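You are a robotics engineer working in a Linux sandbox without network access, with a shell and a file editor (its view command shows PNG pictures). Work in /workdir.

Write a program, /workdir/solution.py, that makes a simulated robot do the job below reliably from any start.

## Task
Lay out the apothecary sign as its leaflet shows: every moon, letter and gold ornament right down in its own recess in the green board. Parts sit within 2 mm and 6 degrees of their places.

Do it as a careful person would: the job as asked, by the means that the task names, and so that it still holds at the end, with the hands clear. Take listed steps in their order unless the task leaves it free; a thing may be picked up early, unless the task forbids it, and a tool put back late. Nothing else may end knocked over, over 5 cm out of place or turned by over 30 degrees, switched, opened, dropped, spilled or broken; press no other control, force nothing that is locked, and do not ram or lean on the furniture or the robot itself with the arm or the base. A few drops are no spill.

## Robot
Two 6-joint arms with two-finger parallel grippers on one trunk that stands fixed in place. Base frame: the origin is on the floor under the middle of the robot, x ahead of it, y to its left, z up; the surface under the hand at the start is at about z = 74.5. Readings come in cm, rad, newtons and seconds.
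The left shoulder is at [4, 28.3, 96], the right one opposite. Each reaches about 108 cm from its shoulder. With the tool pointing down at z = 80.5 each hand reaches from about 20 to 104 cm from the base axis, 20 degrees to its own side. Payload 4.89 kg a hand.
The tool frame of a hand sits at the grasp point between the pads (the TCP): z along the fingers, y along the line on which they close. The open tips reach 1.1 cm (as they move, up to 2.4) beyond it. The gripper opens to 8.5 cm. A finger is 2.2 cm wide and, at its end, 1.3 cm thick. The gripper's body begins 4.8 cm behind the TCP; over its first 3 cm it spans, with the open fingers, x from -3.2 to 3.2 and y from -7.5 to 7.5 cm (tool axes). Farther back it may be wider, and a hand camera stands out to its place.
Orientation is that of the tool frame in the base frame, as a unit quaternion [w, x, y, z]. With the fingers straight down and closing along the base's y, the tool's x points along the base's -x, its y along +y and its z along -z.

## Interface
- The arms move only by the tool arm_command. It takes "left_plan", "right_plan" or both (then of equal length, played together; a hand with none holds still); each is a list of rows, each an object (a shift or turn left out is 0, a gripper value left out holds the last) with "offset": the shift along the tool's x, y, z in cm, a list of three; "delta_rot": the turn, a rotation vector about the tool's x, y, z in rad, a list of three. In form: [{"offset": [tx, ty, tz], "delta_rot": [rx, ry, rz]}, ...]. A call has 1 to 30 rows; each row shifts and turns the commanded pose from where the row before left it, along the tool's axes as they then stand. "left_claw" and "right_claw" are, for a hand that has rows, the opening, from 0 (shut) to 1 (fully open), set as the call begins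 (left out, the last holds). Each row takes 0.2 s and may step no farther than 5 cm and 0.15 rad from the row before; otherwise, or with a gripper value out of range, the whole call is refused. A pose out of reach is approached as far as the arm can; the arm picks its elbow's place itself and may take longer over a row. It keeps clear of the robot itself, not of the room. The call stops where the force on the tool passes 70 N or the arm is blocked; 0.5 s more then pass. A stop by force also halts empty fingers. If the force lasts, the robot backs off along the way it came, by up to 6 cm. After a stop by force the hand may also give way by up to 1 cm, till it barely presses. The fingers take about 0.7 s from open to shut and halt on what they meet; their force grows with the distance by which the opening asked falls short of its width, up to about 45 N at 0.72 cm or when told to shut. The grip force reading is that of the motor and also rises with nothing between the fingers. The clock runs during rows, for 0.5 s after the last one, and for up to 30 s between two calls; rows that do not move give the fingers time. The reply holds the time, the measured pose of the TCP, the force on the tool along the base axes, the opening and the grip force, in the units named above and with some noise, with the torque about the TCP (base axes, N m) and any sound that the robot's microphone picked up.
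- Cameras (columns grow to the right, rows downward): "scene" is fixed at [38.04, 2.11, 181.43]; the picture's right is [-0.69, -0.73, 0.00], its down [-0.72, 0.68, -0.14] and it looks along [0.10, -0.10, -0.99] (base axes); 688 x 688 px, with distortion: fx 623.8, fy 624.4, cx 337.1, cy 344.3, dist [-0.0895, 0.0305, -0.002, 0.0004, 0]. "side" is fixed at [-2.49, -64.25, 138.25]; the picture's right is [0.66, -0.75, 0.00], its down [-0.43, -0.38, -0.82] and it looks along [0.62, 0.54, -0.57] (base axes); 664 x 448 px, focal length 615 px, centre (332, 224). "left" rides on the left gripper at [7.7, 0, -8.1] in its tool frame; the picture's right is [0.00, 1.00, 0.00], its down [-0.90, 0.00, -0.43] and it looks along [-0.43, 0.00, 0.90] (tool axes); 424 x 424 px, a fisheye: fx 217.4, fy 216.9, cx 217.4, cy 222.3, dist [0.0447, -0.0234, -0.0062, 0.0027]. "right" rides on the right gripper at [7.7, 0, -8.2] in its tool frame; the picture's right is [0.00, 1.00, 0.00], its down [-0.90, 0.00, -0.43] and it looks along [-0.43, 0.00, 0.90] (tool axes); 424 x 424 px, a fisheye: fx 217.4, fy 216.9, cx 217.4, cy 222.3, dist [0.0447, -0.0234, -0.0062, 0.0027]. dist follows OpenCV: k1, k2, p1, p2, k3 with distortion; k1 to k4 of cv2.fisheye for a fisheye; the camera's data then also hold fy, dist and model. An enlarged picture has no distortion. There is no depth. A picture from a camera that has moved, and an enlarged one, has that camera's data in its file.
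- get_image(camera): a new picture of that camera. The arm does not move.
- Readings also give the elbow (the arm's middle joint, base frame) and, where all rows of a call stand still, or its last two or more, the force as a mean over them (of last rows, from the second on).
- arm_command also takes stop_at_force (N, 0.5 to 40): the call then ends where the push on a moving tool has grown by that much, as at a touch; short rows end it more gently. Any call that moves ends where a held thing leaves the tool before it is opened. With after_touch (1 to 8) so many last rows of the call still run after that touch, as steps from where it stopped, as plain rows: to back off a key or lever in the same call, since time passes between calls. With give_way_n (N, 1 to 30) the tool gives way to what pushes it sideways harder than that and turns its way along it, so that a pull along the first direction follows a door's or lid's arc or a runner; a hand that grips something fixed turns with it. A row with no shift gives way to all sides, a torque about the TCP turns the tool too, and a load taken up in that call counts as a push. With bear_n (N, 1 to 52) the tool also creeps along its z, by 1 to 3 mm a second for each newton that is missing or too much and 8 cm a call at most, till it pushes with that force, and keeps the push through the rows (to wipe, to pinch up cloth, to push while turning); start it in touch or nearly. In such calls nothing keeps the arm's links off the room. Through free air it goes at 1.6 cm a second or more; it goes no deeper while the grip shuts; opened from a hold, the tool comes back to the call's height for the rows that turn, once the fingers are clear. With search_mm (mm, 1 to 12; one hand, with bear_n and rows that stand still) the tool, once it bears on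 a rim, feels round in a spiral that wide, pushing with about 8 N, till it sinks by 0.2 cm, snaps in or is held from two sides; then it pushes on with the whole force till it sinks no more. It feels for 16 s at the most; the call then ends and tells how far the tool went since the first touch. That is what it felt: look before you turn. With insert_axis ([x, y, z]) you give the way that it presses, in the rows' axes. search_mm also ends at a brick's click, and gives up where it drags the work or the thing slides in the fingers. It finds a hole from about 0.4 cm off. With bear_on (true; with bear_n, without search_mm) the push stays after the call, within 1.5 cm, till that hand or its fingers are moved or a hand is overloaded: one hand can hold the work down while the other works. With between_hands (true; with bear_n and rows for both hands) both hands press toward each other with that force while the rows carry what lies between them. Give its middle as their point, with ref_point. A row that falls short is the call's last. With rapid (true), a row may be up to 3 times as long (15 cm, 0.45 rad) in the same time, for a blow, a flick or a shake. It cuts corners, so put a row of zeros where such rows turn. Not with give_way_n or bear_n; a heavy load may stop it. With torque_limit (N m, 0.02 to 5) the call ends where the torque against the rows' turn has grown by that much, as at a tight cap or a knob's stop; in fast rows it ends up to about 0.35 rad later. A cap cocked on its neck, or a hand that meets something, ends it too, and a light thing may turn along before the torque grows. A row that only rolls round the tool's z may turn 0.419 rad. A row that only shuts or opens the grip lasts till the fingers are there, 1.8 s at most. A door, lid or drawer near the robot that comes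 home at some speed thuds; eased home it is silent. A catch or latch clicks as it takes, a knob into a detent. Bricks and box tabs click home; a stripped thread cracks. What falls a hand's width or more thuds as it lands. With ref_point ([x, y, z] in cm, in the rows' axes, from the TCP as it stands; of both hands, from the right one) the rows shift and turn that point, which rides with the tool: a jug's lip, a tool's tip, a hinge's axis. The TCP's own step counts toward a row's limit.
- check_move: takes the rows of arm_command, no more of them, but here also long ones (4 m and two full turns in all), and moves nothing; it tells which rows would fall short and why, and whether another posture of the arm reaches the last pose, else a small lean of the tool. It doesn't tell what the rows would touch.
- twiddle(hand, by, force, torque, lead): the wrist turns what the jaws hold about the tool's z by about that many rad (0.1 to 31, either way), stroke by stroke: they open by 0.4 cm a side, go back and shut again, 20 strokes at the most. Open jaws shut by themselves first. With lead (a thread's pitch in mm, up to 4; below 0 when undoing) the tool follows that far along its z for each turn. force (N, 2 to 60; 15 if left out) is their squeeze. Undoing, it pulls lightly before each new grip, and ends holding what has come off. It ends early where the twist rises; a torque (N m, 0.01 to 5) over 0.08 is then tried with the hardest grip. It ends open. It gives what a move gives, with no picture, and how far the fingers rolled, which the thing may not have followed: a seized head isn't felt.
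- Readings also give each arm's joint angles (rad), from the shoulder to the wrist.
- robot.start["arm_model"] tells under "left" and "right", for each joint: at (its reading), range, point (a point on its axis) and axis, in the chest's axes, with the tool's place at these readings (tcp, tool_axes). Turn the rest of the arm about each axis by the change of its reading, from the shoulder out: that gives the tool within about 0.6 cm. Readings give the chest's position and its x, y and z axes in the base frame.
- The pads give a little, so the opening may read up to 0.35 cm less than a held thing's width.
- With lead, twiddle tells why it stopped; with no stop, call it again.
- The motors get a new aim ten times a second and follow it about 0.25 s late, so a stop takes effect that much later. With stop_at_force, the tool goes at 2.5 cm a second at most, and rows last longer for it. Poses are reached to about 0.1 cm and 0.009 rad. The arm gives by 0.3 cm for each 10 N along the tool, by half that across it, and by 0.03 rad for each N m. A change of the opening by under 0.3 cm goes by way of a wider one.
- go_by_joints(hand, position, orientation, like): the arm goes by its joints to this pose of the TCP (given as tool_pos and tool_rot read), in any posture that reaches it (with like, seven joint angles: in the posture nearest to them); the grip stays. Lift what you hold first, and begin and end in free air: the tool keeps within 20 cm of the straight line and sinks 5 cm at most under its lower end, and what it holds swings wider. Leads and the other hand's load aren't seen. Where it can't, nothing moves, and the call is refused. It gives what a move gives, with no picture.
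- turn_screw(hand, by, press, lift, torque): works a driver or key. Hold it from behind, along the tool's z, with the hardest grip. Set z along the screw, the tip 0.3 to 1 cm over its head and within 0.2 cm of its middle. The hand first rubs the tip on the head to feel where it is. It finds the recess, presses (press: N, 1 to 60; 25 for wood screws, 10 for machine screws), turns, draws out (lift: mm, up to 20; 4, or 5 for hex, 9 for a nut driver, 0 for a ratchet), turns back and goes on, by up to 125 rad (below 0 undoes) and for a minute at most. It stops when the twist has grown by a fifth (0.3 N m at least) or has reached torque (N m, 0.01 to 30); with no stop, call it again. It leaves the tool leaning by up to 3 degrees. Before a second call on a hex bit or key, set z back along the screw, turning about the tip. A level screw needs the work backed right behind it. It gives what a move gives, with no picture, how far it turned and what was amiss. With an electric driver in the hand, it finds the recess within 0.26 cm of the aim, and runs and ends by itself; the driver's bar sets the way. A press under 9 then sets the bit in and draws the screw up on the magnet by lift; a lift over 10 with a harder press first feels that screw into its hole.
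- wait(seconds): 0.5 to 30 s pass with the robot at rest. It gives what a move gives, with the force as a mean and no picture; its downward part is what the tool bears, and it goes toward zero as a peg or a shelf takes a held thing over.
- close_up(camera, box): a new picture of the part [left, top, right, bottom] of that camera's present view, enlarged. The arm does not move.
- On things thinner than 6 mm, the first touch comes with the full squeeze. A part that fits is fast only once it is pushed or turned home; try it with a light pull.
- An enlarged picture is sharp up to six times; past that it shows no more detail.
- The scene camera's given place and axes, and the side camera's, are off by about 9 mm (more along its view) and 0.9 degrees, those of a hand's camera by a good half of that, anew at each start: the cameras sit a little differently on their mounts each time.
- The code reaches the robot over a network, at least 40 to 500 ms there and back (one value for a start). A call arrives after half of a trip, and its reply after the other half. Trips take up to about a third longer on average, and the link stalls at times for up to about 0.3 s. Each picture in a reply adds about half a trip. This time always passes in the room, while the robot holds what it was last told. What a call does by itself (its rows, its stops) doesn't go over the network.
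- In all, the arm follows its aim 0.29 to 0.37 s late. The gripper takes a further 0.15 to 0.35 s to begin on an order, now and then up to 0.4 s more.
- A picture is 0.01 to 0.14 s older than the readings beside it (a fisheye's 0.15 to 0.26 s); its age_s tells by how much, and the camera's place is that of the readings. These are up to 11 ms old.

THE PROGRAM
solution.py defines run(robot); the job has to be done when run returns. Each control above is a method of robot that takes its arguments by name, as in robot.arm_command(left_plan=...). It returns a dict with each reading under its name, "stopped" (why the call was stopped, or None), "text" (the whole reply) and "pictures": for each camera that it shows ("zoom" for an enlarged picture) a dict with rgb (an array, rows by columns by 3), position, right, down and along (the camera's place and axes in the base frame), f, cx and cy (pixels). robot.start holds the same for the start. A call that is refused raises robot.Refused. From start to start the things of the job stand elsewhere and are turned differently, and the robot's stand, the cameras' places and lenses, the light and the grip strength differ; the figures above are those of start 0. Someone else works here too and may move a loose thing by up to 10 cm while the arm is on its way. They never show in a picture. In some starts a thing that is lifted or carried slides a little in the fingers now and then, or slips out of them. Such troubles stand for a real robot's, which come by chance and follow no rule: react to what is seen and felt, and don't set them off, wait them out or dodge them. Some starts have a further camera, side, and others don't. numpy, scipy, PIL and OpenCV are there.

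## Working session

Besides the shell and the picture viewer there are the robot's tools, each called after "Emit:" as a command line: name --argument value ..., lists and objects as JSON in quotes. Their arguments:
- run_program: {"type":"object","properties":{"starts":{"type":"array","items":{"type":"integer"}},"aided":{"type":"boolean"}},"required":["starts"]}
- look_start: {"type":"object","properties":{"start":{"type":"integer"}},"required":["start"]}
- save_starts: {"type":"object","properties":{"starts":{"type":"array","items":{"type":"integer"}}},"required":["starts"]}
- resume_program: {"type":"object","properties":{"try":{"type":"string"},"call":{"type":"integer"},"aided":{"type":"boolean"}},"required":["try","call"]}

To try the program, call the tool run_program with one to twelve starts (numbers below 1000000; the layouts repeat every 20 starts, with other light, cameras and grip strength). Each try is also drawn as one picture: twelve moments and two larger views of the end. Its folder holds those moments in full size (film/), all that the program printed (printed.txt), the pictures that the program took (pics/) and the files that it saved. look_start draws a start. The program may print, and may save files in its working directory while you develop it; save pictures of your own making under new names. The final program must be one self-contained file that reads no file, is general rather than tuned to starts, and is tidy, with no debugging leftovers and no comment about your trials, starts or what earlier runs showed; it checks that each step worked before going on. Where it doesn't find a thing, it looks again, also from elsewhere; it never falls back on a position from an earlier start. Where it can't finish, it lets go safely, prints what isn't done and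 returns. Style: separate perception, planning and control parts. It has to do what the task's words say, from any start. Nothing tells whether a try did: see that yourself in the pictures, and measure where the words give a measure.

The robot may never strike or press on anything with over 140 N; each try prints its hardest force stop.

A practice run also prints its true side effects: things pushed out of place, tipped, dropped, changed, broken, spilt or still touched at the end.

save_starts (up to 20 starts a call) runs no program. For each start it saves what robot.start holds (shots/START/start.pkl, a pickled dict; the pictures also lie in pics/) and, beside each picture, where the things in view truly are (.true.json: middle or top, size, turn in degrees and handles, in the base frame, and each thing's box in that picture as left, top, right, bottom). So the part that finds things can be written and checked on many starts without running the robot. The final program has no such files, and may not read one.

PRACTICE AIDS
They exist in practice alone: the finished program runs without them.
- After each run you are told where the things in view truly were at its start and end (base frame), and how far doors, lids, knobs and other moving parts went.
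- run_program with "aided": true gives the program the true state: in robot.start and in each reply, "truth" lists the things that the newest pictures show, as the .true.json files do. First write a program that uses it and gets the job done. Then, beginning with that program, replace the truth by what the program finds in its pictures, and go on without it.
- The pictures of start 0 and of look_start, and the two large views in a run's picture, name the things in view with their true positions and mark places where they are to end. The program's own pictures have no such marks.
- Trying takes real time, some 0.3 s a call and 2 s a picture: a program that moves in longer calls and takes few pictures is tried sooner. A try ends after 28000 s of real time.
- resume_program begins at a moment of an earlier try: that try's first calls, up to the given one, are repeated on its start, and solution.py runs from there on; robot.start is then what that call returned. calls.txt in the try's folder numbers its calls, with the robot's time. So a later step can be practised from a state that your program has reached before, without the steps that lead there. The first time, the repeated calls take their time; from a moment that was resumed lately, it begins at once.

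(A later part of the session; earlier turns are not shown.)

```bash
cd /workdir; ls; ls src dev runs; wc -l src/*.py; cat dev/build.sh dev/mk.sh; cat src/10_kit.py
```

```text
dev
pics
runs
shots
solution.py
src
start0
dev:
board1.py
board2.py
board3.py
build.sh
cal0.pkl
cal1.pkl
cam.py
debug.py
expA.py
io_.py
lib0.py
mk.sh
mont.py
p1.py
parts1.py
parts2.py
poses5.pkl
shapes.pkl
sol.py
t1.py
t2.py
t3.py
t4.py
t5.py
t6.py
t7.py
t8.py
thin.py

runs:
003_start5
004_start5
005_start5
006_start0
006_start1
006_start2
006_start3
006_start4
006_start5
006_start6
006_start7
006_start8
006_start9

src:
10_kit.py
20_see.py
30_find.py
40_plan.py
50_control.py
60_job.py
  267 src/10_kit.py
  212 src/20_see.py
  184 src/30_find.py
  233 src/40_plan.py
  116 src/50_control.py
  376 src/60_job.py
 1388 total
#!/bin/bash
cd /workdir; cat src/*.py > dev/sol.py
#!/bin/bash
cd /workdir; dev/build.sh; cat dev/sol.py dev/debug.py > solution.py; python3 -c "import ast;ast.parse(open('solution.py').read())"; python3 -m pyflakes dev/sol.py 2>/dev/null
"""Lay out the apothecary sign: every moon, letter and gold ornament into its own recess.

Sections: geometry, the kit, perception, planning, control and the job.
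Lengths are in cm and angles in rad; a pose is a 4 x 4 matrix in the base frame.
"""
from copy import copy
from dataclasses import dataclass, field, replace
from functools import lru_cache

import cv2
import numpy as np
from scipy import fft
from scipy.ndimage import gaussian_filter1d, maximum_filter
from scipy.optimize import least_squares
from scipy.spatial import cKDTree
from scipy.spatial.transform import Rotation

# ======================================================================================
# Geometry
# ======================================================================================


def rigid(shift=(0, 0, 0), turn=(0, 0, 0)):
    """The pose with this shift and this rotation vector."""
    pose = np.eye(4)
    pose[:3, :3] = Rotation.from_rotvec(turn).as_matrix()
    pose[:3, 3] = shift
    return pose


def level(x, y, z, yaw):
    return rigid((x, y, z), (0, 0, yaw))


def raised(pose, by):
    return rigid((0, 0, by)) @ pose


def levelled(pose, z=None):
    """The pose without its tilt, and at another height if one is given."""
    return level(*pose[:2, 3], pose[2, 3] if z is None else z, yaw_of(pose))


def turn_of(pose):
    return Rotation.from_matrix(pose[:3, :3]).as_rotvec()


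def yaw_of(pose):
    return float(np.arctan2(pose[1, 0], pose[0, 0]))


def tilt_of(pose):
    return float(np.arccos(np.clip(abs(pose[2, 2]), 0, 1)))


def wrap(angle):
    return (angle + np.pi) % (2 * np.pi) - np.pi


def inverse(pose):
    return np.linalg.inv(pose)


def at_height(points, z):
    return np.concatenate([points, np.full(points.shape[:-1] + (1,), float(z))], axis=-1)


def carry(pose, points):
    """Points (flat ones lie at z = 0) taken from the pose's frame to its parent's."""
    points = np.asarray(points, float)
    if points.shape[-1] == 2:
        points = at_height(points, 0)
    return points @ pose[:3, :3].T + pose[:3, 3]


def apart(a, b):
    """The level distance between two poses."""
    return float(np.linalg.norm(a[:2, 3] - b[:2, 3]))


def circle(radius, count=16):
    angles = np.linspace(0, 2 * np.pi, count, endpoint=False)
    return radius * np.c_[np.cos(angles), np.sin(angles)]


def trace(starts, ends, step):
    """Evenly spread points on these segments, with the normals to their right."""
    sides = ends - starts
    lengths = np.linalg.norm(sides, axis=1)
    reached = np.cumsum(lengths)
    marks = np.arange(step / 2, reached[-1], step)
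    index = np.searchsorted(reached, marks)
    along = sides[index] / lengths[index, None]
    points = ends[index] - along * (reached[index] - marks)[:, None]
    return points, np.c_[along[:, 1], -along[:, 0]]


def trace_loops(loops, step):
    return trace(np.concatenate(loops), np.concatenate([np.roll(p, -1, 0) for p in loops]), step)


def hull_of(points):
    return cv2.convexHull(np.float32(points))[:, 0].astype(float)


def distance_to(polygon, points):
    """The distance of flat points from a polygon, negative inside it."""
    sides = np.roll(polygon, -1, 0) - polygon
    rel = points[..., None, :] - polygon
    share = np.clip((rel * sides).sum(-1) / (sides * sides).sum(-1), 0, 1)
    distance = np.linalg.norm(rel - share[..., None] * sides, axis=-1).min(-1)
    spans = (rel[..., 1] < 0) != (rel[..., 1] < sides[:, 1])
    left = (sides[:, 0] * rel[..., 1] > sides[:, 1] * rel[..., 0]) == (sides[:, 1] > 0)
    return np.where((spans & left).sum(-1) % 2 == 1, -distance, distance)


# ======================================================================================
# The kit. Outlines run anticlockwise and are written in tenths of a millimetre.
# A part's frame is under its middle; the board's is on its top face, with y up the sign.
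# ======================================================================================

BOARD_THICKNESS = 1.1
RECESS_DEPTH = 0.5
PLAY = 0.075  # between a part and the wall of its recess
BEVEL = 0.08  # on the top edges of the parts and the rims of the recesses


def points_of(text):
    return np.array([pair.split(",") for pair in text.split()], float) / 100


def moon_outline(phase, radius=2.2, tip=0.19, scale=200):
    """A half disc joined to (phase > 0) or hollowed by a half ellipse, with rounded tips."""
    disc = circle(radius, 180)
    disc[disc[:, 0] > 0, 0] *= phase
    middle = radius + 2 * tip
    mask = np.zeros((int(2 * middle * scale),) * 2, np.uint8)
    cv2.fillPoly(mask, [np.round((disc + middle) * scale * 16).astype(np.int32)], 1, shift=4)
    rounding = cv2.getStructuringElement(cv2.MORPH_ELLIPSE, (2 * round(tip * scale) + 1,) * 2)
    mask = cv2.morphologyEx(mask, cv2.MORPH_OPEN, rounding)
    contour = cv2.findContours(mask, cv2.RETR_EXTERNAL, cv2.CHAIN_APPROX_NONE)[0][0]
    smooth = gaussian_filter1d(contour.astype(np.float32), 5, axis=0, mode="wrap")
    outline = cv2.approxPolyDP(smooth, 1.2, True)[::-1, 0] / scale
    return outline - (outline.min(0) + outline.max(0)) / 2


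@dataclass(eq=False)
class Shape:
    name: str
    outline: np.ndarray
    holes: list = field(default_factory=list)
    period: float = 2 * np.pi  # the least turn after which it looks the same; 0 if round
    gold: bool = False

    @property
    def height(self):
        """The height of the upright walls."""
        return 1.2 if self.gold else 1.3

    @property
    def top(self):
        """The height with any relief."""
        return 1.5 if self.gold else 1.3

    @property
    def radius(self):
        return float(np.linalg.norm(self.outline, axis=1).max())

    @property
    def perimeter(self):
        return sum(cv2.arcLength(np.float32(loop), True) for loop in [self.outline] + self.holes)


FULL = Shape("full moon", moon_outline(1), period=0)
GIBBOUS = Shape("gibbous moon", moon_outline(0.5))
HALF = Shape("half moon", moon_outline(0))
THICK = Shape("thick crescent", moon_outline(-0.25))
CRESCENT = Shape("crescent", moon_outline(-0.455))
THIN = Shape("thin crescent", moon_outline(-0.64))
A = Shape("letter A", points_of("""
    -149,-152 -114,-165 -84,-165 -55,-86 55,-86 84,-165 114,-165 149,-152 31,165 -31,165"""),
          [points_of("0,56 28,-18 -28,-18")])
E = Shape("letter E", points_of("""
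    -125,-165 125,-165 125,-99 -59,-99 -59,-33 88,-33 88,33 -59,33 -59,99 125,99 125,165
    -125,165"""))
F = Shape("letter F", points_of("""
    -125,-165 -59,-165 -59,-33 88,-33 88,33 -59,33 -59,99 125,99 125,165 -125,165"""))
I = Shape("letter I", points_of("""
    -85,-165 85,-165 85,-99 33,-99 33,99 85,99 85,165 -85,165 -85,99 -33,99 -33,-99 -85,-99"""),
          period=np.pi)
R = Shape("letter R", points_of("""
    -130,-165 -64,-165 -64,-43 -33,-43 72,-165 99,-165 130,-138 130,-131 44,-32 80,-6 102,24
    110,60 102,98 79,129 49,149 8,165 -130,165"""),
          [points_of("-64,99 -2,98 32,84 43,62 32,38 -2,24 -64,23")])
S = Shape("letter S", points_of("""
    -77,130 -112,88 -102,40 -52,-13 29,-47 67,-73 54,-86 24,-102 -21,-92 -103,-57 -129,-118
    -33,-160 9,-166 54,-152 95,-126 129,-89 122,-42 73,7 -13,43 -40,69 -15,86 9,94 99,62
    125,121 41,162 -2,166"""))
CREST = Shape("gold crest", points_of("""
    -386,-133 -377,-190 -359,-208 350,-250 368,-242 379,-228 386,-208 385,-166 355,-95 183,115
    74,219 39,243 5,250 -40,241 -176,142 -334,-34 -369,-88"""), gold=True)
LEFT_SCROLL = Shape("left gold scroll", points_of("""
    293,197 247,237 212,248 -79,221 -116,195 -175,131 -276,-77 -293,-134 -309,-207 -294,-231
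    -254,-248 -219,-245 -138,-212 42,-111 259,42 293,76 306,105 309,129 307,163"""), gold=True)
RIGHT_SCROLL = Shape("right gold scroll", points_of("""
    -284,207 -309,160 -310,119 -300,87 -273,53 -240,28 -25,-123 141,-213 224,-246 248,-248
    283,-237 305,-222 310,-197 308,-176 231,25 171,139 116,207 75,230 -208,248 -252,233"""),
                     gold=True)


@dataclass(eq=False)
class Seat:
    """A recess: the shape that it takes and where that lies on the board."""
    shape: Shape
    x: float
    y: float

    @property
    def pose(self):
        return level(self.x, self.y, -RECESS_DEPTH, 0)


# The leaflet's steps. Within a step, parts that need room at their sides come first.
STEPS = [
    [Seat(HALF, -2.98, -5.93), Seat(GIBBOUS, -8.18, -6.19), Seat(FULL, -12.98, -6.72)],
    [Seat(THIN, 12.58, -6.77), Seat(CRESCENT, 7.44, -6.22), Seat(THICK, 2.24, -5.95)],
    [Seat(S, 9.86, -0.5), Seat(A, -6.48, -0.5), Seat(E, 5.92, -0.5), Seat(I, 3.13, -0.5),
     Seat(R, 0.26, -0.5), Seat(E, -3.09, -0.5), Seat(F, -9.7, -0.5), Seat(A, 0, 4.3)],
    [Seat(CREST, 0, 9.61), Seat(LEFT_SCROLL, -9.81, 5.47), Seat(RIGHT_SCROLL, 9.82, 5.47)],
]
SEATS = [seat for step in STEPS for seat in step]
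SHAPES = list(dict.fromkeys(seat.shape for seat in SEATS))

_HALF_BOARD = points_of("""
    1800,-1404 1800,-4 1720,120 1580,160 1528,381 1403,600 1257,674 1101,862 880,958 618,960
    507,997 403,1159 204,1257""")
BOARD_OUTLINE = np.concatenate([_HALF_BOARD, [[0, 13.96]], _HALF_BOARD[::-1] * [-1, 1]])
BEADING = [points_of("1610,-1330 1750,-1330 1750,-50 1610,-50") * [side, 1] for side in (1, -1)]
BEADING_HEIGHT = 0.25

# The printed word: its field, and its straight edges (two points each, white on their left).
PRINT_FIELD = points_of("-1400,-1280 1400,-1280 1400,-1020 -1400,-1020")
PRINT = points_of("""
    -1301,-1031 -1385,-1251 -1326,-1164 -1292,-1074 -1328,-1197 -1248,-1197 -1279,-1083
    -1250,-1163 -1152,-1251 -1235,-1031 -1232,-1283 -1137,-1283 -1085,-1059 -1085,-1250
    -1005,-1021 -1105,-1021 -1106,-1283 -991,-1284 -1024,-1144 -1023,-1058 -468,-1053
    -468,-1244 -496,-1282 -375,-1282 -320,-1020 -551,-1021 -404,-1244 -405,-1058 -263,-1053
    -263,-1168 -188,-1020 -283,-1020 -274,-1283 -179,-1282 -116,-1282 -11,-1282 -17,-1020
    -107,-1020 -30,-1245 -30,-1060 47,-1058 47,-1248 225,-1019 35,-1020 34,-1282 239,-1282
    210,-1258 125,-1260 677,-1029 593,-1248 653,-1161 685,-1076 697,-1077 727,-1157 828,-1248
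    744,-1028 755,-1280 840,-1280 894,-1051 894,-1246 872,-1280 978,-1280 991,-1018 886,-1018
    958,-1134 958,-1054 998,-1182 1055,-1270 1112,-1250 1059,-1177 1260,-1020 1150,-1018
    1175,-1054 1242,-1171 1290,-1132 1246,-1054 1217,-1282 1332,-1282 1349,-1052 1304,-1136
    1315,-1169 1377,-1055""").reshape(-1, 2, 2)

# The leaflet is a card that leans back. Its frame is on the table under the middle of its
# lower edge, with y to the back. Its print is given coarsely, from dark (#) to white (.).
LEAFLET_FACE = rigid((0, 0, 0.6), (np.radians(60), 0, 0))
LEAFLET_WIDTH, LEAFLET_HEIGHT = 42.0, 29.7
LEAFLET_PRINT = """
    ....+..+.++.................  .+++++.++++.................  ......++.+.+.++.+.+.++......
    .....+++......+......+......  ............+++++++.........  .........+++++++++++....+...
    ..+##+..+++++++++++++.++++..  .######.+++++++++++++++++#+.  .######.+++++++++++++++++++.
    .....++.+++++++++++++....++.  ..................+++.......  +++++++..........+++++++++..
    ............+.........+.....  .........+####+.....+###+...  ..+++...+#######...#######..
    ..++++..#########.########+.  .++++++.########+.#########.  .++++++.+++#####+.#########.
    ..................#########.  ..................+++++++++.""".split()
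```

```bash
cd /workdir; cat src/20_see.py
```

```text
# ======================================================================================
# Perception
# ======================================================================================

LEVEL, UPRIGHT, FREE = [0, 1, 5], [0, 1, 2, 5], [0, 1, 2, 3, 4, 5]  # freedoms of a fit
RED, GREEN, BLUE = range(3)


def camera_pose(picture):
    axes = np.array([picture["right"], picture["down"], picture["along"]], float).T
    return rigid(picture["position"], Rotation.from_matrix(axes).as_rotvec())


def to_pixels(lens, points):
    """Where points, given in a camera's own frame, appear in its picture."""
    depth = np.maximum(points[..., 2], 1e-3)
    x, y = points[..., 0] / depth, points[..., 1] / depth
    r2 = x * x + y * y
    if lens.get("model") == "fisheye":
        r = np.sqrt(r2) + 1e-9
        angle = np.arctan(r)
        gain = angle / r * np.polyval([*lens["dist"][::-1], 1], angle ** 2)
        x, y = x * gain, y * gain
    elif lens.get("model") == "radial":
        k1, k2, p1, p2, k3 = lens["dist"]
        gain = np.polyval([k3, k2, k1, 1], np.minimum(r2, 1))
        x, y = (x * gain + 2 * p1 * x * y + p2 * (r2 + 2 * x * x),
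                y * gain + p1 * (r2 + 2 * y * y) + 2 * p2 * x * y)
    return np.stack([lens["cx"] + lens["f"] * x, lens["cy"] + lens.get("fy", lens["f"]) * y], -1)


class View:
    """A picture and its camera. The error is the camera's true pose in its reported one."""

    def __init__(self, picture, error=np.eye(4)):
        self.lens = picture
        self.reported = camera_pose(picture)
        self.pose = self.reported @ error
        self.rgb = cv2.GaussianBlur(np.asarray(picture["rgb"], np.float32), (0, 0), 0.6)
        self.usable = np.pad(np.ones(np.array(self.rgb.shape[:2]) - 4, np.uint8), 2)

    @property
    def eye(self):
        return self.pose[:3, 3]

    def pixel_size(self, point):
        return float(np.linalg.norm(point - self.eye)) / self.lens["f"]

    def project(self, points):
        pixels = to_pixels(self.lens, carry(inverse(self.pose), points))
        return np.clip(pixels, -1e4, 1e4).astype(np.float32)

    def ignore(self, points):
        """Leave out what is hidden by the body that these points span."""
        cv2.fillConvexPoly(self.usable, cv2.convexHull(self.project(points).astype(np.int32)), 0)

    def sample(self, grid):
        """The colours at a grid of points, and which of the points are seen."""
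        pixels = self.project(grid)
        return (cv2.remap(self.rgb, pixels, None, cv2.INTER_LINEAR, borderMode=cv2.BORDER_REPLICATE),
                cv2.remap(self.usable, pixels, None, cv2.INTER_NEAREST) > 0)

    def flatten(self, pose, half, cell):
        """The same on a square in the pose's x-y plane: columns along x and rows along y."""
        count = 2 * round(half / cell) + 1
        fine = int(np.clip(round(cell / self.pixel_size(pose[:3, 3]) / 1.5), 1, 4))
        marks = (np.arange(count * fine) - (count * fine - 1) / 2) * cell / fine
        colours, seen = self.sample(carry(pose, np.stack(np.meshgrid(marks, marks), -1)))
        return (cv2.resize(colours, (count, count), interpolation=cv2.INTER_AREA),
                seen.reshape(count, fine, count, fine).all((1, 3)))


def excess(colours, first, second):
    """By what share one colour channel passes another; shade hardly changes that."""
    a, b = colours[..., first], colours[..., second]
    return (a - b) / (a + b + 12)


def ramp(values, low, high):
    return np.clip((values - low) / (high - low), 0, 1)


# ---- Exact poses, by laying a model's edges on those of a picture ---------------------
# A model gives its edges as seen from an eye, and the tones that change across them, in
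# units of the least change that counts. A single tone has to fall in the normal's direction.


class PartEdges:
    """The top edges of a part, and its foot where that shows."""

    def __init__(self, shape):
        self.shape = shape
        self.points, self.normals = trace_loops([shape.outline] + shape.holes, 0.06)
        self.outer = distance_to(shape.outline, self.points) > -1e-6

    def seen_from(self, eye):
        points, normals, height = self.points, self.normals, self.shape.height
        slope = (eye[:2] - points) / max(eye[2], 1)
        facing = (slope * normals).sum(1)
        foot = self.outer & (facing > 0.15)
        rays = points[foot, None] + slope[foot, None] * np.linspace(0.1, height, 6)[:, None]
        foot[foot] = (distance_to(self.shape.outline, rays) > 0).all(1)
        rings = [(at_height(points[foot], 0), normals[foot])]
        if self.shape.gold:
            clear = facing > -0.55  # at a slant the relief hides the far edge
            rings.append((at_height(points[clear], height - BEVEL), normals[clear]))
        else:
            rings.append((at_height(points, height - BEVEL), normals))
            rings.append((at_height(points - BEVEL * normals, height), normals))
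        points, normals = (np.concatenate(ring) for ring in zip(*rings))
        return points, normals, None

    def tones(self, colours, _):
        if self.shape.gold:
            return excess(colours, RED, GREEN) / 0.008
        return colours / (0.03 * colours.mean((1, 2), keepdims=True) + 0.9)


class BoardEdges:
    """The outline, the printed word and the borders of the wooden floors of empty recesses."""
    WOOD, WHITE, DARK = np.array([[1 / 2, -1 / 2, 0], [1 / 15] * 3, [-1 / 8] * 3])

    def __init__(self, empty=SEATS):
        loops = [seat.shape.outline + [seat.x, seat.y] for seat in empty]
        self.rims = trace_loops(loops, 0.15) if loops else (np.zeros((0, 2)),) * 2
        self.print = trace(PRINT[:, 0], PRINT[:, 1], 0.1)
        self.outline = trace_loops([BOARD_OUTLINE], 0.25)

    def seen_from(self, eye):
        rims, normals = self.rims
        wall_shows = ((eye[:2] - rims) * normals).sum(1) < 0
        far = ((eye[:2] - self.outline[0]) * self.outline[1]).sum(1) < 0
        groups = [
            (np.c_[rims + PLAY * normals, np.where(wall_shows, -RECESS_DEPTH, -BEVEL)], normals),
            (at_height(self.print[0], 0), self.print[1]),
            (at_height(self.outline[0][far], -BEVEL), self.outline[1][far])]
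        colour = np.repeat([self.WOOD, self.WHITE, self.DARK], [len(g[0]) for g in groups], 0)
        return (*(np.concatenate(column) for column in zip(*groups)), colour)

    @staticmethod
    def tones(colours, colour):
        return (colours * colour[:, None]).sum(-1)


@dataclass
class Fit:
    pose: np.ndarray
    quality: float  # how well the picture's edges lie on the model's, 0 to 1
    points: np.ndarray  # the model's edge points in view, in its own frame


def edge_profiles(view, pose, model, offsets):
    """How strong the picture's edges are across the model's, and how a motion moves those."""
    eye = carry(inverse(pose), view.eye)
    points, normals, kind = model.seen_from(eye)
    across = at_height(normals, 0)
    colours, seen = view.sample(carry(pose, points[:, None] + offsets[:, None] * across[:, None]))
    pixels = (offsets[1] - offsets[0]) / view.pixel_size(carry(pose, points.mean(0)))
    steps = gaussian_filter1d(model.tones(colours, kind), max(0.7, 0.5 / pixels), axis=1, order=1)
    steps = np.linalg.norm(steps, axis=-1) if steps.ndim == 3 else np.maximum(-steps, 0)
    response = steps / (steps.max(1, keepdims=True) + min(pixels, 1))
    rays = points - eye
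    across[:, 2] = -(across * rays).sum(1) / rays[:, 2]
    lever = np.c_[across, np.cross(points, across)]
    seen = seen.all(1)
    return points[seen], response[seen], lever[seen]


def align(views, pose, model, freedoms, reach):
    """Move a model, from about this pose, till its edges lie on those in the pictures."""
    finest = max(4 * views[0].pixel_size(pose[:3, 3]), 0.12)
    for reach in [r for r in (reach, reach / 2, reach / 4) if r > 1.3 * finest] + [finest] * 2:
        offsets = np.linspace(-reach, reach, 33)
        profiles = [edge_profiles(view, pose, model, offsets) for view in views]
        points, response, lever = (np.concatenate(column) for column in zip(*profiles))
        if len(points) < 30:
            return Fit(pose, 0.0, points)
        lever, motion = lever[:, freedoms], np.zeros(6)
        for spread in np.geomspace(reach / 2, reach / 5, 12):
            misses = offsets - (lever @ motion[freedoms])[:, None]
            pull = response ** 3 * np.exp(-0.5 * (misses / spread) ** 2)
            stiffness = lever.T @ (lever * pull.sum(1)[:, None]) + 1e-2 * np.eye(len(freedoms))
            motion[freedoms] += np.linalg.solve(stiffness, lever.T @ (pull * misses).sum(1))
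        pose = pose @ rigid(motion[:3], motion[3:])
    return Fit(pose, float(response[:, 15:18].max(1).mean()), points)


def calibrate(views, board, empty):
    """A hand camera's mounting error and the board's pose, from views of the board at several
    turns and tilts of the hand; also by how much the worst view disagrees with them."""
    model = BoardEdges(empty)
    values = np.r_[np.zeros(6), board[:3, 3], yaw_of(board)]

    def misses(values, view, points, pixels):
        camera = view.reported @ rigid(values[:3], values[3:6])
        expected = to_pixels(view.lens, carry(inverse(camera) @ level(*values[6:]), points))
        return (expected - pixels).ravel() * view.pixel_size(board[:3, 3])

    for reach in (1.0, 0.6, 0.3):
        sightings = []
        for view in views:
            view.pose = view.reported @ rigid(values[:3], values[3:6])
            fit = align([view], level(*values[6:]), model, FREE, reach)
            if fit.quality > 0.45:
                sightings.append((view, fit.points[::5], view.project(carry(fit.pose, fit.points[::5]))))
        if len(sightings) < 4:
            return np.eye(4), board, np.inf
        values = least_squares(lambda v: np.concatenate([misses(v, *s) for s in sightings]),
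                               values, loss="soft_l1", f_scale=0.03, x_scale="jac").x
    worst = max(np.sqrt(np.mean(misses(values, *s) ** 2)) for s in sightings)
    return rigid(values[:3], values[3:6]), level(*values[6:]), worst if len(sightings) == len(views) else np.inf
```

```bash
cd /workdir; cat src/30_find.py
```

```text
# ---- Finding things without a first guess ---------------------------------------------


def sweep(picture, stencil_at, yaws):
    """Slide a stencil over a picture at each yaw; gives each place's best score and yaw."""
    count, margin = len(picture), len(stencil_at(yaws[0])) // 2
    size = fft.next_fast_len(count + margin, True)

    def spectrum(square):
        channels = np.moveaxis(np.atleast_3d(square), 2, 0).astype(np.float32, order="C")
        return fft.fft(fft.rfft(channels, size, axis=2), size, axis=1)

    whole = spectrum(picture)
    best, best_yaw = np.full((count, count), -np.inf, np.float32), np.zeros((count, count))
    for yaw in yaws:
        scores = fft.irfft2((whole * spectrum(stencil_at(yaw)[::-1, ::-1])).sum(0), (size, size))
        scores = scores[margin:margin + count, margin:margin + count]
        best_yaw[scores > best] = yaw
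        np.maximum(best, scores, out=best)
    return best, best_yaw


def pose_in(frame, cell, scores, yaws, index):
    """The pose that a cell of a sweep stands for."""
    row, column = (np.array(index) - len(scores) // 2) * cell
    return frame @ level(column, row, 0, yaws[tuple(index)])


def paint(polygons, yaw, half, cell):
    """How much of each cell of a square the turned polygons cover."""
    count = 2 * round(half / cell) + 1
    canvas = np.zeros((4 * count,) * 2, np.uint8)
    turned = [carry(level(0, 0, 0, yaw), p)[:, :2] * 4 / cell + 2 * count - 0.5 for p in polygons]
    cv2.fillPoly(canvas, [np.round(p * 16).astype(np.int32) for p in turned], 255, shift=4)
    return cv2.resize(canvas, (count, count), interpolation=cv2.INTER_AREA) / np.float32(255)


def find_board(view, around, half, empty):
    """The board, anywhere in a square about a pose on the level of its top; None if unseen."""
    cell = 0.4
    frame = level(*around[:3, 3], 0)

    def relief(shades, seen):
        seen = seen.astype(np.float32)
        mean = cv2.GaussianBlur(shades * seen, (0, 0), 6) / (cv2.GaussianBlur(seen, (0, 0), 6) + 1e-3)
        return cv2.GaussianBlur(np.clip(shades - mean, -0.5, 0.5) * seen, (0, 0), 1)

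    def stencil_at(yaw):
        light = [seat.shape.outline + [seat.x, seat.y] for seat in SEATS] + [PRINT_FIELD]
        shades = 0.7 * (paint(light, yaw, 27, cell) - paint([BOARD_OUTLINE], yaw, 27, cell))
        return relief(shades, np.ones_like(shades))

    colours, seen = view.flatten(frame, half, cell)
    picture = relief(np.log(colours.mean(-1) + 10), seen)
    scores, yaws = sweep(picture, stencil_at, np.radians(np.arange(0, 360, 4)))
    guess = pose_in(frame, cell, scores, yaws, np.unravel_index(scores.argmax(), scores.shape))
    fit = align([view], guess, BoardEdges(empty), LEVEL, 1.2)
    return fit.pose if fit.quality > 0.42 else None


def part_cues(colours, seen, gold):
    """For each cell: its edge (as a doubled angle), the edge's strength, and a wrong colour."""
    red, yellow = excess(colours, RED, GREEN), excess(colours, GREEN, BLUE)
    if gold:
        tones = np.dstack([red / 0.008, yellow / 0.05])
        wrong = 1 - cv2.dilate(ramp(red, 0.02, 0.06) * ramp(yellow, 0.2, 0.35), np.ones((3, 3)))
    else:
        tones = np.log(colours + 20) / 0.035
        wrong = np.maximum(ramp(np.hypot(red, yellow), 0.1, 0.2), ramp(-colours.mean(-1), -80, -50))
    down, across = np.gradient(tones, axis=(0, 1))
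    doubled = ((across + 1j * down) ** 2).sum(-1)
    energy = (across ** 2 + down ** 2).sum(-1)
    edge = doubled / (energy + 1) * seen
    return np.dstack([edge.real, edge.imag, np.abs(edge) * (not gold), wrong]).astype(np.float32)


def part_stencil(shape, yaw, cell):
    """Weights for those cues: edges along the outline, and a plain face of the right colour."""
    loops = [shape.outline] + shape.holes
    face = paint(loops, yaw, shape.radius + 2 * cell, cell)
    down, across = np.gradient(cv2.GaussianBlur(face, (0, 0), 0.6))
    edge = (across + 1j * down) ** 2
    core = cv2.distanceTransform(np.uint8(face > 0.5), cv2.DIST_L2, 5) > 2.5 + BEVEL / cell
    edge /= np.abs(edge).sum()
    return np.dstack([edge.real, edge.imag, -0.5 * core / max(core.sum(), 10),
                      -0.5 * face / face.sum()]).astype(np.float32)


@dataclass(eq=False)
class Part:
    shape: Shape
    pose: np.ndarray
    likeness: float = 1.0  # how much of its outline the picture bears out, up to 1

    @property
    def merit(self):
        """Ranks rival readings of a spot: a longer outline borne out as well is the better."""
        return (self.likeness - 0.35) * self.shape.perimeter ** 0.5

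    def outline(self, step=0.25):
        return carry(self.pose, trace_loops([self.shape.outline], step)[0])

    def overlaps(self, other):
        if apart(self.pose, other.pose) > self.shape.radius + other.shape.radius:
            return False
        points = carry(inverse(other.pose), self.outline())[:, :2]
        return apart(self.pose, other.pose) < 1 or distance_to(other.shape.outline, points).min() < 0


def likeness(view, shape, pose):
    cell = max(0.05, view.pixel_size(pose[:3, 3]))
    top = pose @ rigid((0, 0, shape.height - BEVEL))
    if shape.gold:  # its walls are of one colour with its top
        eye = carry(inverse(pose), view.eye)
        foot = shape.outline + (eye[:2] - shape.outline) * shape.height / max(eye[2], 5)
        shape = replace(shape, outline=hull_of(np.concatenate([shape.outline, foot])))
    cues = part_cues(*view.flatten(top, shape.radius + 2 * cell, cell), shape.gold)
    return float((cues * part_stencil(shape, 0, cell)).sum())


def inspect(views, shape, guess, reach, freedoms=LEVEL):
    """The part of this shape that fits the pictures best near a guess."""
    pose = align(views, guess, PartEdges(shape), freedoms, reach).pose
    return Part(shape, pose, float(np.mean([likeness(view, shape, pose) for view in views])))


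def find_parts(view, frame, half, shapes=SHAPES):
    """All that could be parts standing on the frame's level, in a square about it."""
    cell = 0.18
    flat = view.flatten(frame @ rigid((0, 0, 1.2)), half + 4, cell)
    cues = {gold: cv2.GaussianBlur(part_cues(*flat, gold), (0, 0), 0.6) for gold in (False, True)}
    sweeps = {}
    for shape in shapes:
        yaws = np.arange(0, shape.period or 0.1, 0.4 / shape.radius)
        sweeps[shape] = sweep(cues[shape.gold], lambda yaw: part_stencil(shape, yaw, cell), yaws)
    rival = maximum_filter(np.max([scores for scores, _ in sweeps.values()], 0), round(2 / cell))
    parts = []
    for shape, (scores, yaws) in sweeps.items():
        peaks = (scores == maximum_filter(scores, round(2 / cell))) & (scores > 0.3)
        for index in np.argwhere(peaks & (scores > 0.75 * rival)):
            guess = pose_in(frame, cell, scores, yaws, index)
            if np.abs((inverse(frame) @ guess)[:2, 3]).max() < half + 1:
                for flip in (0, np.pi) if shape is S else (0,):  # an S is nearly symmetric
                    parts.append(inspect([view], shape, guess @ level(0, 0, 0, flip),
                                         0.6 if shape.gold else 0.3))
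    return parts


def sort_out(candidates, wanted, least=0.6):
    """The best readings that do not overlap, with no more of a shape than are wanted."""
    wanted, parts = list(wanted), []
    for part in sorted(candidates, key=lambda part: -part.merit):
        if part.likeness > least and part.shape in wanted and not any(map(part.overlaps, parts)):
            wanted.remove(part.shape)
            parts.append(part)
    return parts


def find_leaflet(view, table):
    """The leaflet's pose, found by its print, or None."""
    shades = np.array([["#+.".index(mark) for mark in row] for row in LEAFLET_PRINT], float)
    rows, columns = (np.indices(shades.shape) + 0.5).reshape(2, -1)
    spots = carry(LEAFLET_FACE, np.c_[(columns / shades.shape[1] - 0.5) * LEAFLET_WIDTH,
                                      (1 - rows / shades.shape[0]) * LEAFLET_HEIGHT])
    shades = (shades.ravel() - shades.mean()) / shades.std()
    blurred = copy(view)
    blurred.rgb = cv2.GaussianBlur(view.rgb, (0, 0), 0.6 / view.pixel_size(np.array([80, 0, table])))

    def best_of(xs, ys, yaws):
        places = np.stack(np.meshgrid(xs, ys, [table]), -1).reshape(-1, 3)
        found = []
        for yaw in yaws:
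            colours, seen = blurred.sample(places[:, None] + carry(level(0, 0, 0, yaw), spots))
            light = colours.mean(-1)
            light = seen * (light - (light * seen).sum(1, keepdims=True) / (seen.sum(1)[:, None] + 1))
            scores = (light * shades).mean(1) / (light.std(1) + 3)
            found.append((scores.max(), *places[scores.argmax(), :2], yaw))
        return max(found)

    _, x, y, yaw = best_of(np.arange(55, 110, 2), np.arange(-45, 46, 2), np.arange(-2.3, -0.8, 0.1))
    steps = np.linspace(-1, 1, 13)
    score, x, y, yaw = best_of(x + 2 * steps, y + 2 * steps, yaw + 0.1 * steps)
    return level(x, y, table, yaw) if score > 0.45 else None
```

```bash
cd /workdir; cat src/40_plan.py src/50_control.py
```

```text
# ======================================================================================
# Planning. A hand's frame is at its grasp point, with z up the fingers, y along the line
# on which they close, and the camera on the side of -x.
# ======================================================================================

SHOULDERS = {"left": np.array([4, 28.3]), "right": np.array([4, -28.3])}
REACH = 92  # level distance from the shoulder
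TWIST_LIMIT = 2.8  # of a hand's yaw from the direction of its arm
PAD_WIDTH, FINGER_THICKNESS = 2.2, 1.3
TIP_HEIGHT = 0.7  # of the fingertips over the underside of the part that they hold
APPROACH_GAP = 0.7  # by which the fingers open wider than a part
LEAFLET_MARGIN = 0.8


@dataclass
class Table:
    """What is known of the things on the table."""
    board: np.ndarray
    leaflet: np.ndarray = None
    loose: list = field(default_factory=list)
    filled: list = field(default_factory=list)
    extent: np.ndarray = None  # a polygon that is surely on the table

    @property
    def height(self):
        return self.board[2, 3] - BOARD_THICKNESS

    @property
    def empty(self):
        return [seat for seat in SEATS if seat not in self.filled]

    def leaflet_points(self):
        if self.leaflet is None:
            return np.zeros((0, 3))
        face = np.meshgrid(np.linspace(-0.5, 0.5, 22) * LEAFLET_WIDTH,
                           np.linspace(0, LEAFLET_HEIGHT, 40))
        return carry(self.leaflet @ LEAFLET_FACE, np.stack(face, -1).reshape(-1, 2))

    def low_points(self, without=None):
        """Points on the top edges of the board and of all parts but one."""
        seated = [Part(seat.shape, self.board @ seat.pose) for seat in self.filled]
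        points = [part.outline() + [0, 0, part.shape.top]
                  for part in self.loose + seated if part is not without]
        points.append(carry(self.board, trace_loops([BOARD_OUTLINE], 0.25)[0]))
        points.append(carry(self.board, at_height(trace_loops(BEADING, 0.25)[0], BEADING_HEIGHT)))
        return np.concatenate(points)


def tip_depth(opening):
    """How far the fingertips reach past the grasp point; they swing on a linkage."""
    return np.sqrt(5.715 ** 2 - (opening / 2 - 0.49) ** 2) - 3.27


def hand_blocks(opening):
    """The hand as blocks that rise without end: x from, x to, |y| from, |y| to, lowest z."""
    pad, half, tip = PAD_WIDTH / 2, opening / 2, -tip_depth(opening)
    return np.array([[-pad, pad, half, half + FINGER_THICKNESS, tip],  # fingertips
                     [-1.9, 1.9, half, half + 4, tip + 3],  # linkage
                     [-3.2, 3.2, 0, min(half + 5, 7.5), 4.8],  # body
                     [-10.5, 0, 0, 3, 6],  # camera
                     [-6, 6, 0, 6, 12]])  # wrist


def clearance(pose, opening, points):
    """The least level gap between the hand, as it comes down to this pose, and these points."""
    x, y, z = carry(inverse(pose), points).T[:, :, None]
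    x0, x1, y0, y1, lowest = hand_blocks(opening).T
    dx, dy = np.maximum(x0 - x, x - x1), np.maximum(y0 - abs(y), abs(y) - y1)
    gaps = np.hypot(np.maximum(dx, 0), np.maximum(dy, 0)) + np.minimum(np.maximum(dx, dy), 0)
    return float(gaps[z > lowest - 0.12].min(initial=10))


def bearing(side, pose):
    x, y = pose[:2, 3] - SHOULDERS[side]
    return np.arctan2(y, x)


def twist(side, pose):
    return wrap(yaw_of(pose) - bearing(side, pose))


def stretch(side, pose):
    return float(np.linalg.norm(pose[:2, 3] - SHOULDERS[side]))


def reaches(side, pose):
    return stretch(side, pose) < REACH and abs(twist(side, pose)) < TWIST_LIMIT


@dataclass(eq=False)
class Grasp:
    pose: np.ndarray  # the hand in the part's frame
    width: float
    merit: float


def pad_contact(x, y, middle, half):
    """Where two pads of this half width touch an outline: the lower and upper y, the lever
    with which they resist a turn of the part, and the x at which they bear."""
    between = abs(x - middle) < half
    x, y = x[between], y[between]
    lower, upper = x[y < y.min() + 0.025], x[y > y.max() - 0.025]
    lever = min(lower.max() - upper.min(), upper.max() - lower.min())
    bearing_at = (max(lower.min(), upper.min()) + min(lower.max(), upper.max())) / 2
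    return y.min(), y.max(), lever, bearing_at


@lru_cache(None)
def grasps_of(shape):
    """The grasps from above in which a part stays as it lay, also if the aim is a little off."""
    points = trace_loops([shape.outline], 0.02)[0]
    moments = cv2.moments(np.float32(shape.outline))
    centre = np.array([moments["m10"], moments["m01"]]) / moments["m00"]
    grasps = []
    for yaw in np.radians(np.arange(0, 180, 2 if shape.period else 10)):
        back = level(0, 0, 0, -yaw)
        x, y, _ = carry(back, points).T
        balance = carry(back, centre)[0]
        for middle in 0.15 * (np.round(balance / 0.15) + np.arange(-8, 9)):
            narrow, true, wide = (pad_contact(x, y, middle, PAD_WIDTH / 2 + error)
                                  for error in (-0.2, 0, 0.2))
            low, high, _, bearing_at = true
            slope = (wide[1] - wide[0] - narrow[1] + narrow[0]) / 0.4
            merit = (min(narrow[2], wide[2], 0.9) - 0.5 * slope
                     - 0.25 * abs(bearing_at - balance) - 0.15 * abs(middle - bearing_at))
            if merit > -0.15 and high - low < 7:
                pose = level(0, 0, 0, yaw) @ rigid(
                    (middle, (low + high) / 2, TIP_HEIGHT + tip_depth(high - low)))
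                grasps += [Grasp(pose @ level(0, 0, 0, flip), high - low, merit)
                           for flip in (0, np.pi)]
    return grasps


@dataclass
class Plan:
    side: str
    grasp: Grasp
    place: np.ndarray  # the part's pose in the board's frame; None if it has to be set aside
    score: float


class Room:
    """Rates poses of a hand near one spot by the room that is left around it."""

    def __init__(self, table, spot, without):
        low = table.low_points(without)
        self.low = low[np.linalg.norm(low[:, :2] - spot[:2, 3], axis=1) < 8]
        leaflet = table.leaflet_points()
        self.leaflet = leaflet[np.linalg.norm(leaflet[:, :2] - spot[:2, 3], axis=1) < 15]

    def cost(self, side, pose, opening):
        if not reaches(side, pose):
            return np.inf
        gap = min(clearance(pose, opening, self.low),
                  clearance(pose, opening, self.leaflet) - LEAFLET_MARGIN)
        if gap < 0.05:
            return np.inf
        return (2 * max(0.6 - gap, 0) + 0.1 * max(1.5 - gap, 0) + 0.02 * twist(side, pose) ** 2
                + 0.01 * stretch(side, pose))


def plan_transfer(table, part, seat, sides, failed=()):
    """The best way to take a part up and, in the same grasp if there is one, to its seat.
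    Poses of the hand near those that have failed are a last resort."""
    at_part = Room(table, part.pose, part)
    at_seat = Room(table, table.board @ seat.pose, part)
    turns = np.arange(0, 2 * np.pi - 0.01, part.shape.period or np.pi / 6)
    places = [seat.pose @ level(0, 0, 0, turn) for turn in turns]
    best = None
    for side in sides:
        for grasp in grasps_of(part.shape):
            pose = part.pose @ grasp.pose
            score = grasp.merit - at_part.cost(side, pose, grasp.width + APPROACH_GAP)
            score -= sum(apart(pose, other) < 1.5 and abs(np.sin(yaw_of(pose) - yaw_of(other))) < 0.3
                         for other in failed)
            if score <= (best.score if best else -np.inf):
                continue
            costs = [at_seat.cost(side, table.board @ place @ grasp.pose, grasp.width)
                     for place in places]
            plan = (Plan(side, grasp, places[np.argmin(costs)], score - min(costs))
                    if min(costs) < 2.2 else Plan(side, grasp, None, score - 2.2))
            if best is None or plan.score > best.score:
                best = plan
    return best


def free_spot(table, part, side, grasp, near):
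    """A pose on the open table at which to set a held part down, turned as far toward its
    seat as the hand allows."""
    low = table.low_points(part)
    taken = cKDTree(np.concatenate([low, table.leaflet_points() - [7, 0, 0]])[:, :2])
    (x0, y0), (x1, y1) = table.extent.min(0), table.extent.max(0)
    spots = np.stack(np.meshgrid(np.arange(x0, x1), np.arange(y0, y1)), -1).reshape(-1, 2)
    spots = spots[(distance_to(table.extent, spots) < -1)
                  & (distance_to(BOARD_OUTLINE, carry(inverse(table.board), spots)[:, :2]) > 0)]
    room = np.minimum(taken.query(spots)[0] - part.shape.radius, 2.5)
    order = np.argsort(0.02 * np.linalg.norm(spots - near[:2, 3], axis=1) - room)
    for spot in spots[order[:200]]:
        there = Room(table, level(*spot, 0, 0), part)
        for turn in (0, 0.5, -0.5, 1, -1, 1.5, -1.5, 2, -2):
            pose = level(*spot, table.height, yaw_of(table.board) + turn)
            if there.cost(side, pose @ grasp.pose, grasp.width + APPROACH_GAP) < 1.2:
                return pose
    return None


def between(side, start, goal, pace):
    """Poses in even steps to the goal, turning the way that keeps the twist within limits."""
    shift = goal[:3, 3] - start[:3, 3]
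    turn = twist(side, goal) - twist(side, start) + wrap(bearing(side, goal) - bearing(side, start))
    tilt0, tilt1 = (turn_of(inverse(levelled(pose)) @ pose) for pose in (start, goal))
    angle = abs(turn) + np.linalg.norm(tilt1 - tilt0)
    count = int(np.ceil(max(np.linalg.norm(shift) / pace, angle / 0.14, 1)))
    return [level(*(start[:3, 3] + share * shift), yaw_of(start) + share * turn)
            @ rigid(turn=tilt0 + share * (tilt1 - tilt0))
            for share in np.arange(1, count + 1) / count]


def route(table, side, start, goal, opening):
    """Stops on the way to a goal: straight there, or by a detour in front of the leaflet."""
    if table.leaflet is None:
        return [goal]
    points, ways = table.leaflet_points(), []
    for back in (0, 4, 8, 14, 22):
        shift = rigid(-back * table.leaflet[:3, 1])
        stops = [shift @ start, shift @ goal, goal] if back else [goal]
        gaps = np.array([clearance(pose, opening, points) for a, b in zip([start] + stops, stops)
                         for pose in between(side, a, b, 2)])
        ways.append((np.sum(np.maximum(3 - gaps, 0) ** 3) + 0.1 * back, stops))
        if gaps.min() > 3:
            break
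    return min(ways, key=lambda way: way[0])[1]

# ======================================================================================
# Control
# ======================================================================================

FLIP = rigid(turn=(0, np.pi, 0))  # from a hand's frame to its tool frame, and back
FULL_OPENING = 8.5
ROWS_PER_CALL = 30


class Camera:
    def __init__(self, robot, name):
        self.robot, self.name = robot, name
        self.lens = robot.start["pictures"][name]
        self.error = np.eye(4)

    def whole(self):
        return View(self.robot.get_image(camera=self.name)["pictures"][self.name], self.error)

    def close_up(self, spot, radius, reported=None):
        """An enlarged view of a level disc, or None if the camera does not see it."""
        pose = (camera_pose(self.lens) if reported is None else reported) @ self.error
        pixels = to_pixels(self.lens, carry(inverse(pose), spot + at_height(circle(radius), 0)))
        size = np.array(self.lens["rgb"].shape[1::-1])
        low, high = np.clip(pixels.min(0), 0, size), np.clip(pixels.max(0) + 1, 0, size)
        if (high - low).min() < 20:
            return None
        reply = self.robot.close_up(camera=self.name, box=[int(edge) for edge in (*low, *high)])
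        return View(reply["pictures"]["zoom"], self.error)


class Hand:
    """One arm. Rows are relative to the commanded pose, which is followed here as the aim."""

    def __init__(self, robot, side):
        self.robot, self.side, self.reply = robot, side, robot.start
        self.camera = Camera(robot, side)
        self.mount = inverse(self.pose) @ camera_pose(self.camera.lens)
        self.aim = self.pose

    def reading(self, name):
        return self.reply[f"{self.side}_{name}"]

    @property
    def pose(self):
        w, x, y, z = self.reading("tool_rot")
        return rigid(self.reading("tool_pos"), Rotation.from_quat([x, y, z, w]).as_rotvec()) @ FLIP

    @property
    def opening(self):
        return float(self.reading("gripper_width"))

    def pose_in(self, view):
        """The pose as a picture's data give it, which is finer than the readings."""
        return view.reported @ inverse(self.mount)

    def look(self, spot, radius):
        return self.camera.close_up(np.asarray(spot), radius, self.pose @ self.mount)

    def look_past(self, spot, radius, held=np.zeros((0, 3))):
        """A view without what the gripper, and points of a held part in its frame, hide."""
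        view = self.look(spot, radius)
        if view is not None:
            wide = self.opening / 2 + FINGER_THICKNESS + 0.3
            corners = [(x, y * side, z) for side in (1, -1)
                       for x, y, z in ((-1.4, wide, -2.7), (-2.2, wide + 3, 1), (-3.5, 7.5, 4.8),
                                       (3.5, 7.5, 4.8), (1.4, wide, -2.7))]
            view.ignore(carry(self.pose_in(view), np.concatenate([corners, held])))
        return view

    def command(self, rows, opening=None, **options):
        if opening is not None:
            options[f"{self.side}_claw"] = float(np.clip(opening / FULL_OPENING, 0, 1))
        self.reply = self.robot.arm_command(**{f"{self.side}_plan": rows}, **options)
        return not self.reply["stopped"]

    def follow(self, poses, opening=None, **options):
        steps = [inverse(a @ FLIP) @ b @ FLIP for a, b in zip([self.aim] + poses, poses)]
        rows = [{"offset": step[:3, 3].tolist(), "delta_rot": turn_of(step).tolist()}
                for step in steps]
        return all(self.command(rows[first:first + ROWS_PER_CALL], opening, **options)
                   for first in range(0, len(rows), ROWS_PER_CALL))

    def rest(self):
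        self.reply = self.robot.wait(seconds=0.6)

    def move(self, *stops, pace=4.0, opening=None):
        """Go through free air, coming to rest at each stop. True if the hand got there."""
        poses = []
        for start, stop in zip((self.aim,) + stops, stops):
            poses += between(self.side, start, stop, pace) + [stop] * 2
        if not self.follow(poses, opening):
            self.rest()
        miss = inverse(stops[-1]) @ self.pose
        if np.linalg.norm(miss[:3, 3]) > 0.5 or np.linalg.norm(turn_of(miss)) > 0.03:
            self.aim = self.pose
            return False
        self.aim = stops[-1] @ rigid(0.3 * miss[:3, 3], 0.3 * turn_of(miss))
        return True

    def lower(self, z, force, pace):
        """Go straight down to a height, or till something resists. Gives the height reached."""
        goal = raised(self.aim, z - self.aim[2, 3])
        if not self.follow(between(self.side, self.aim, goal, pace) + [goal] * 2,
                           stop_at_force=force):
            self.rest()
            goal[2, 3] = self.pose[2, 3]
        self.aim = goal
        return self.pose[2, 3]

    def rise(self, z):
        """Go straight up, if the hand is below this height."""
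        return self.aim[2, 3] > z - 0.2 or self.move(raised(self.aim, z - self.aim[2, 3]), pace=1.5)

    def grip(self, opening):
        self.command([{}] * 6, opening)
```

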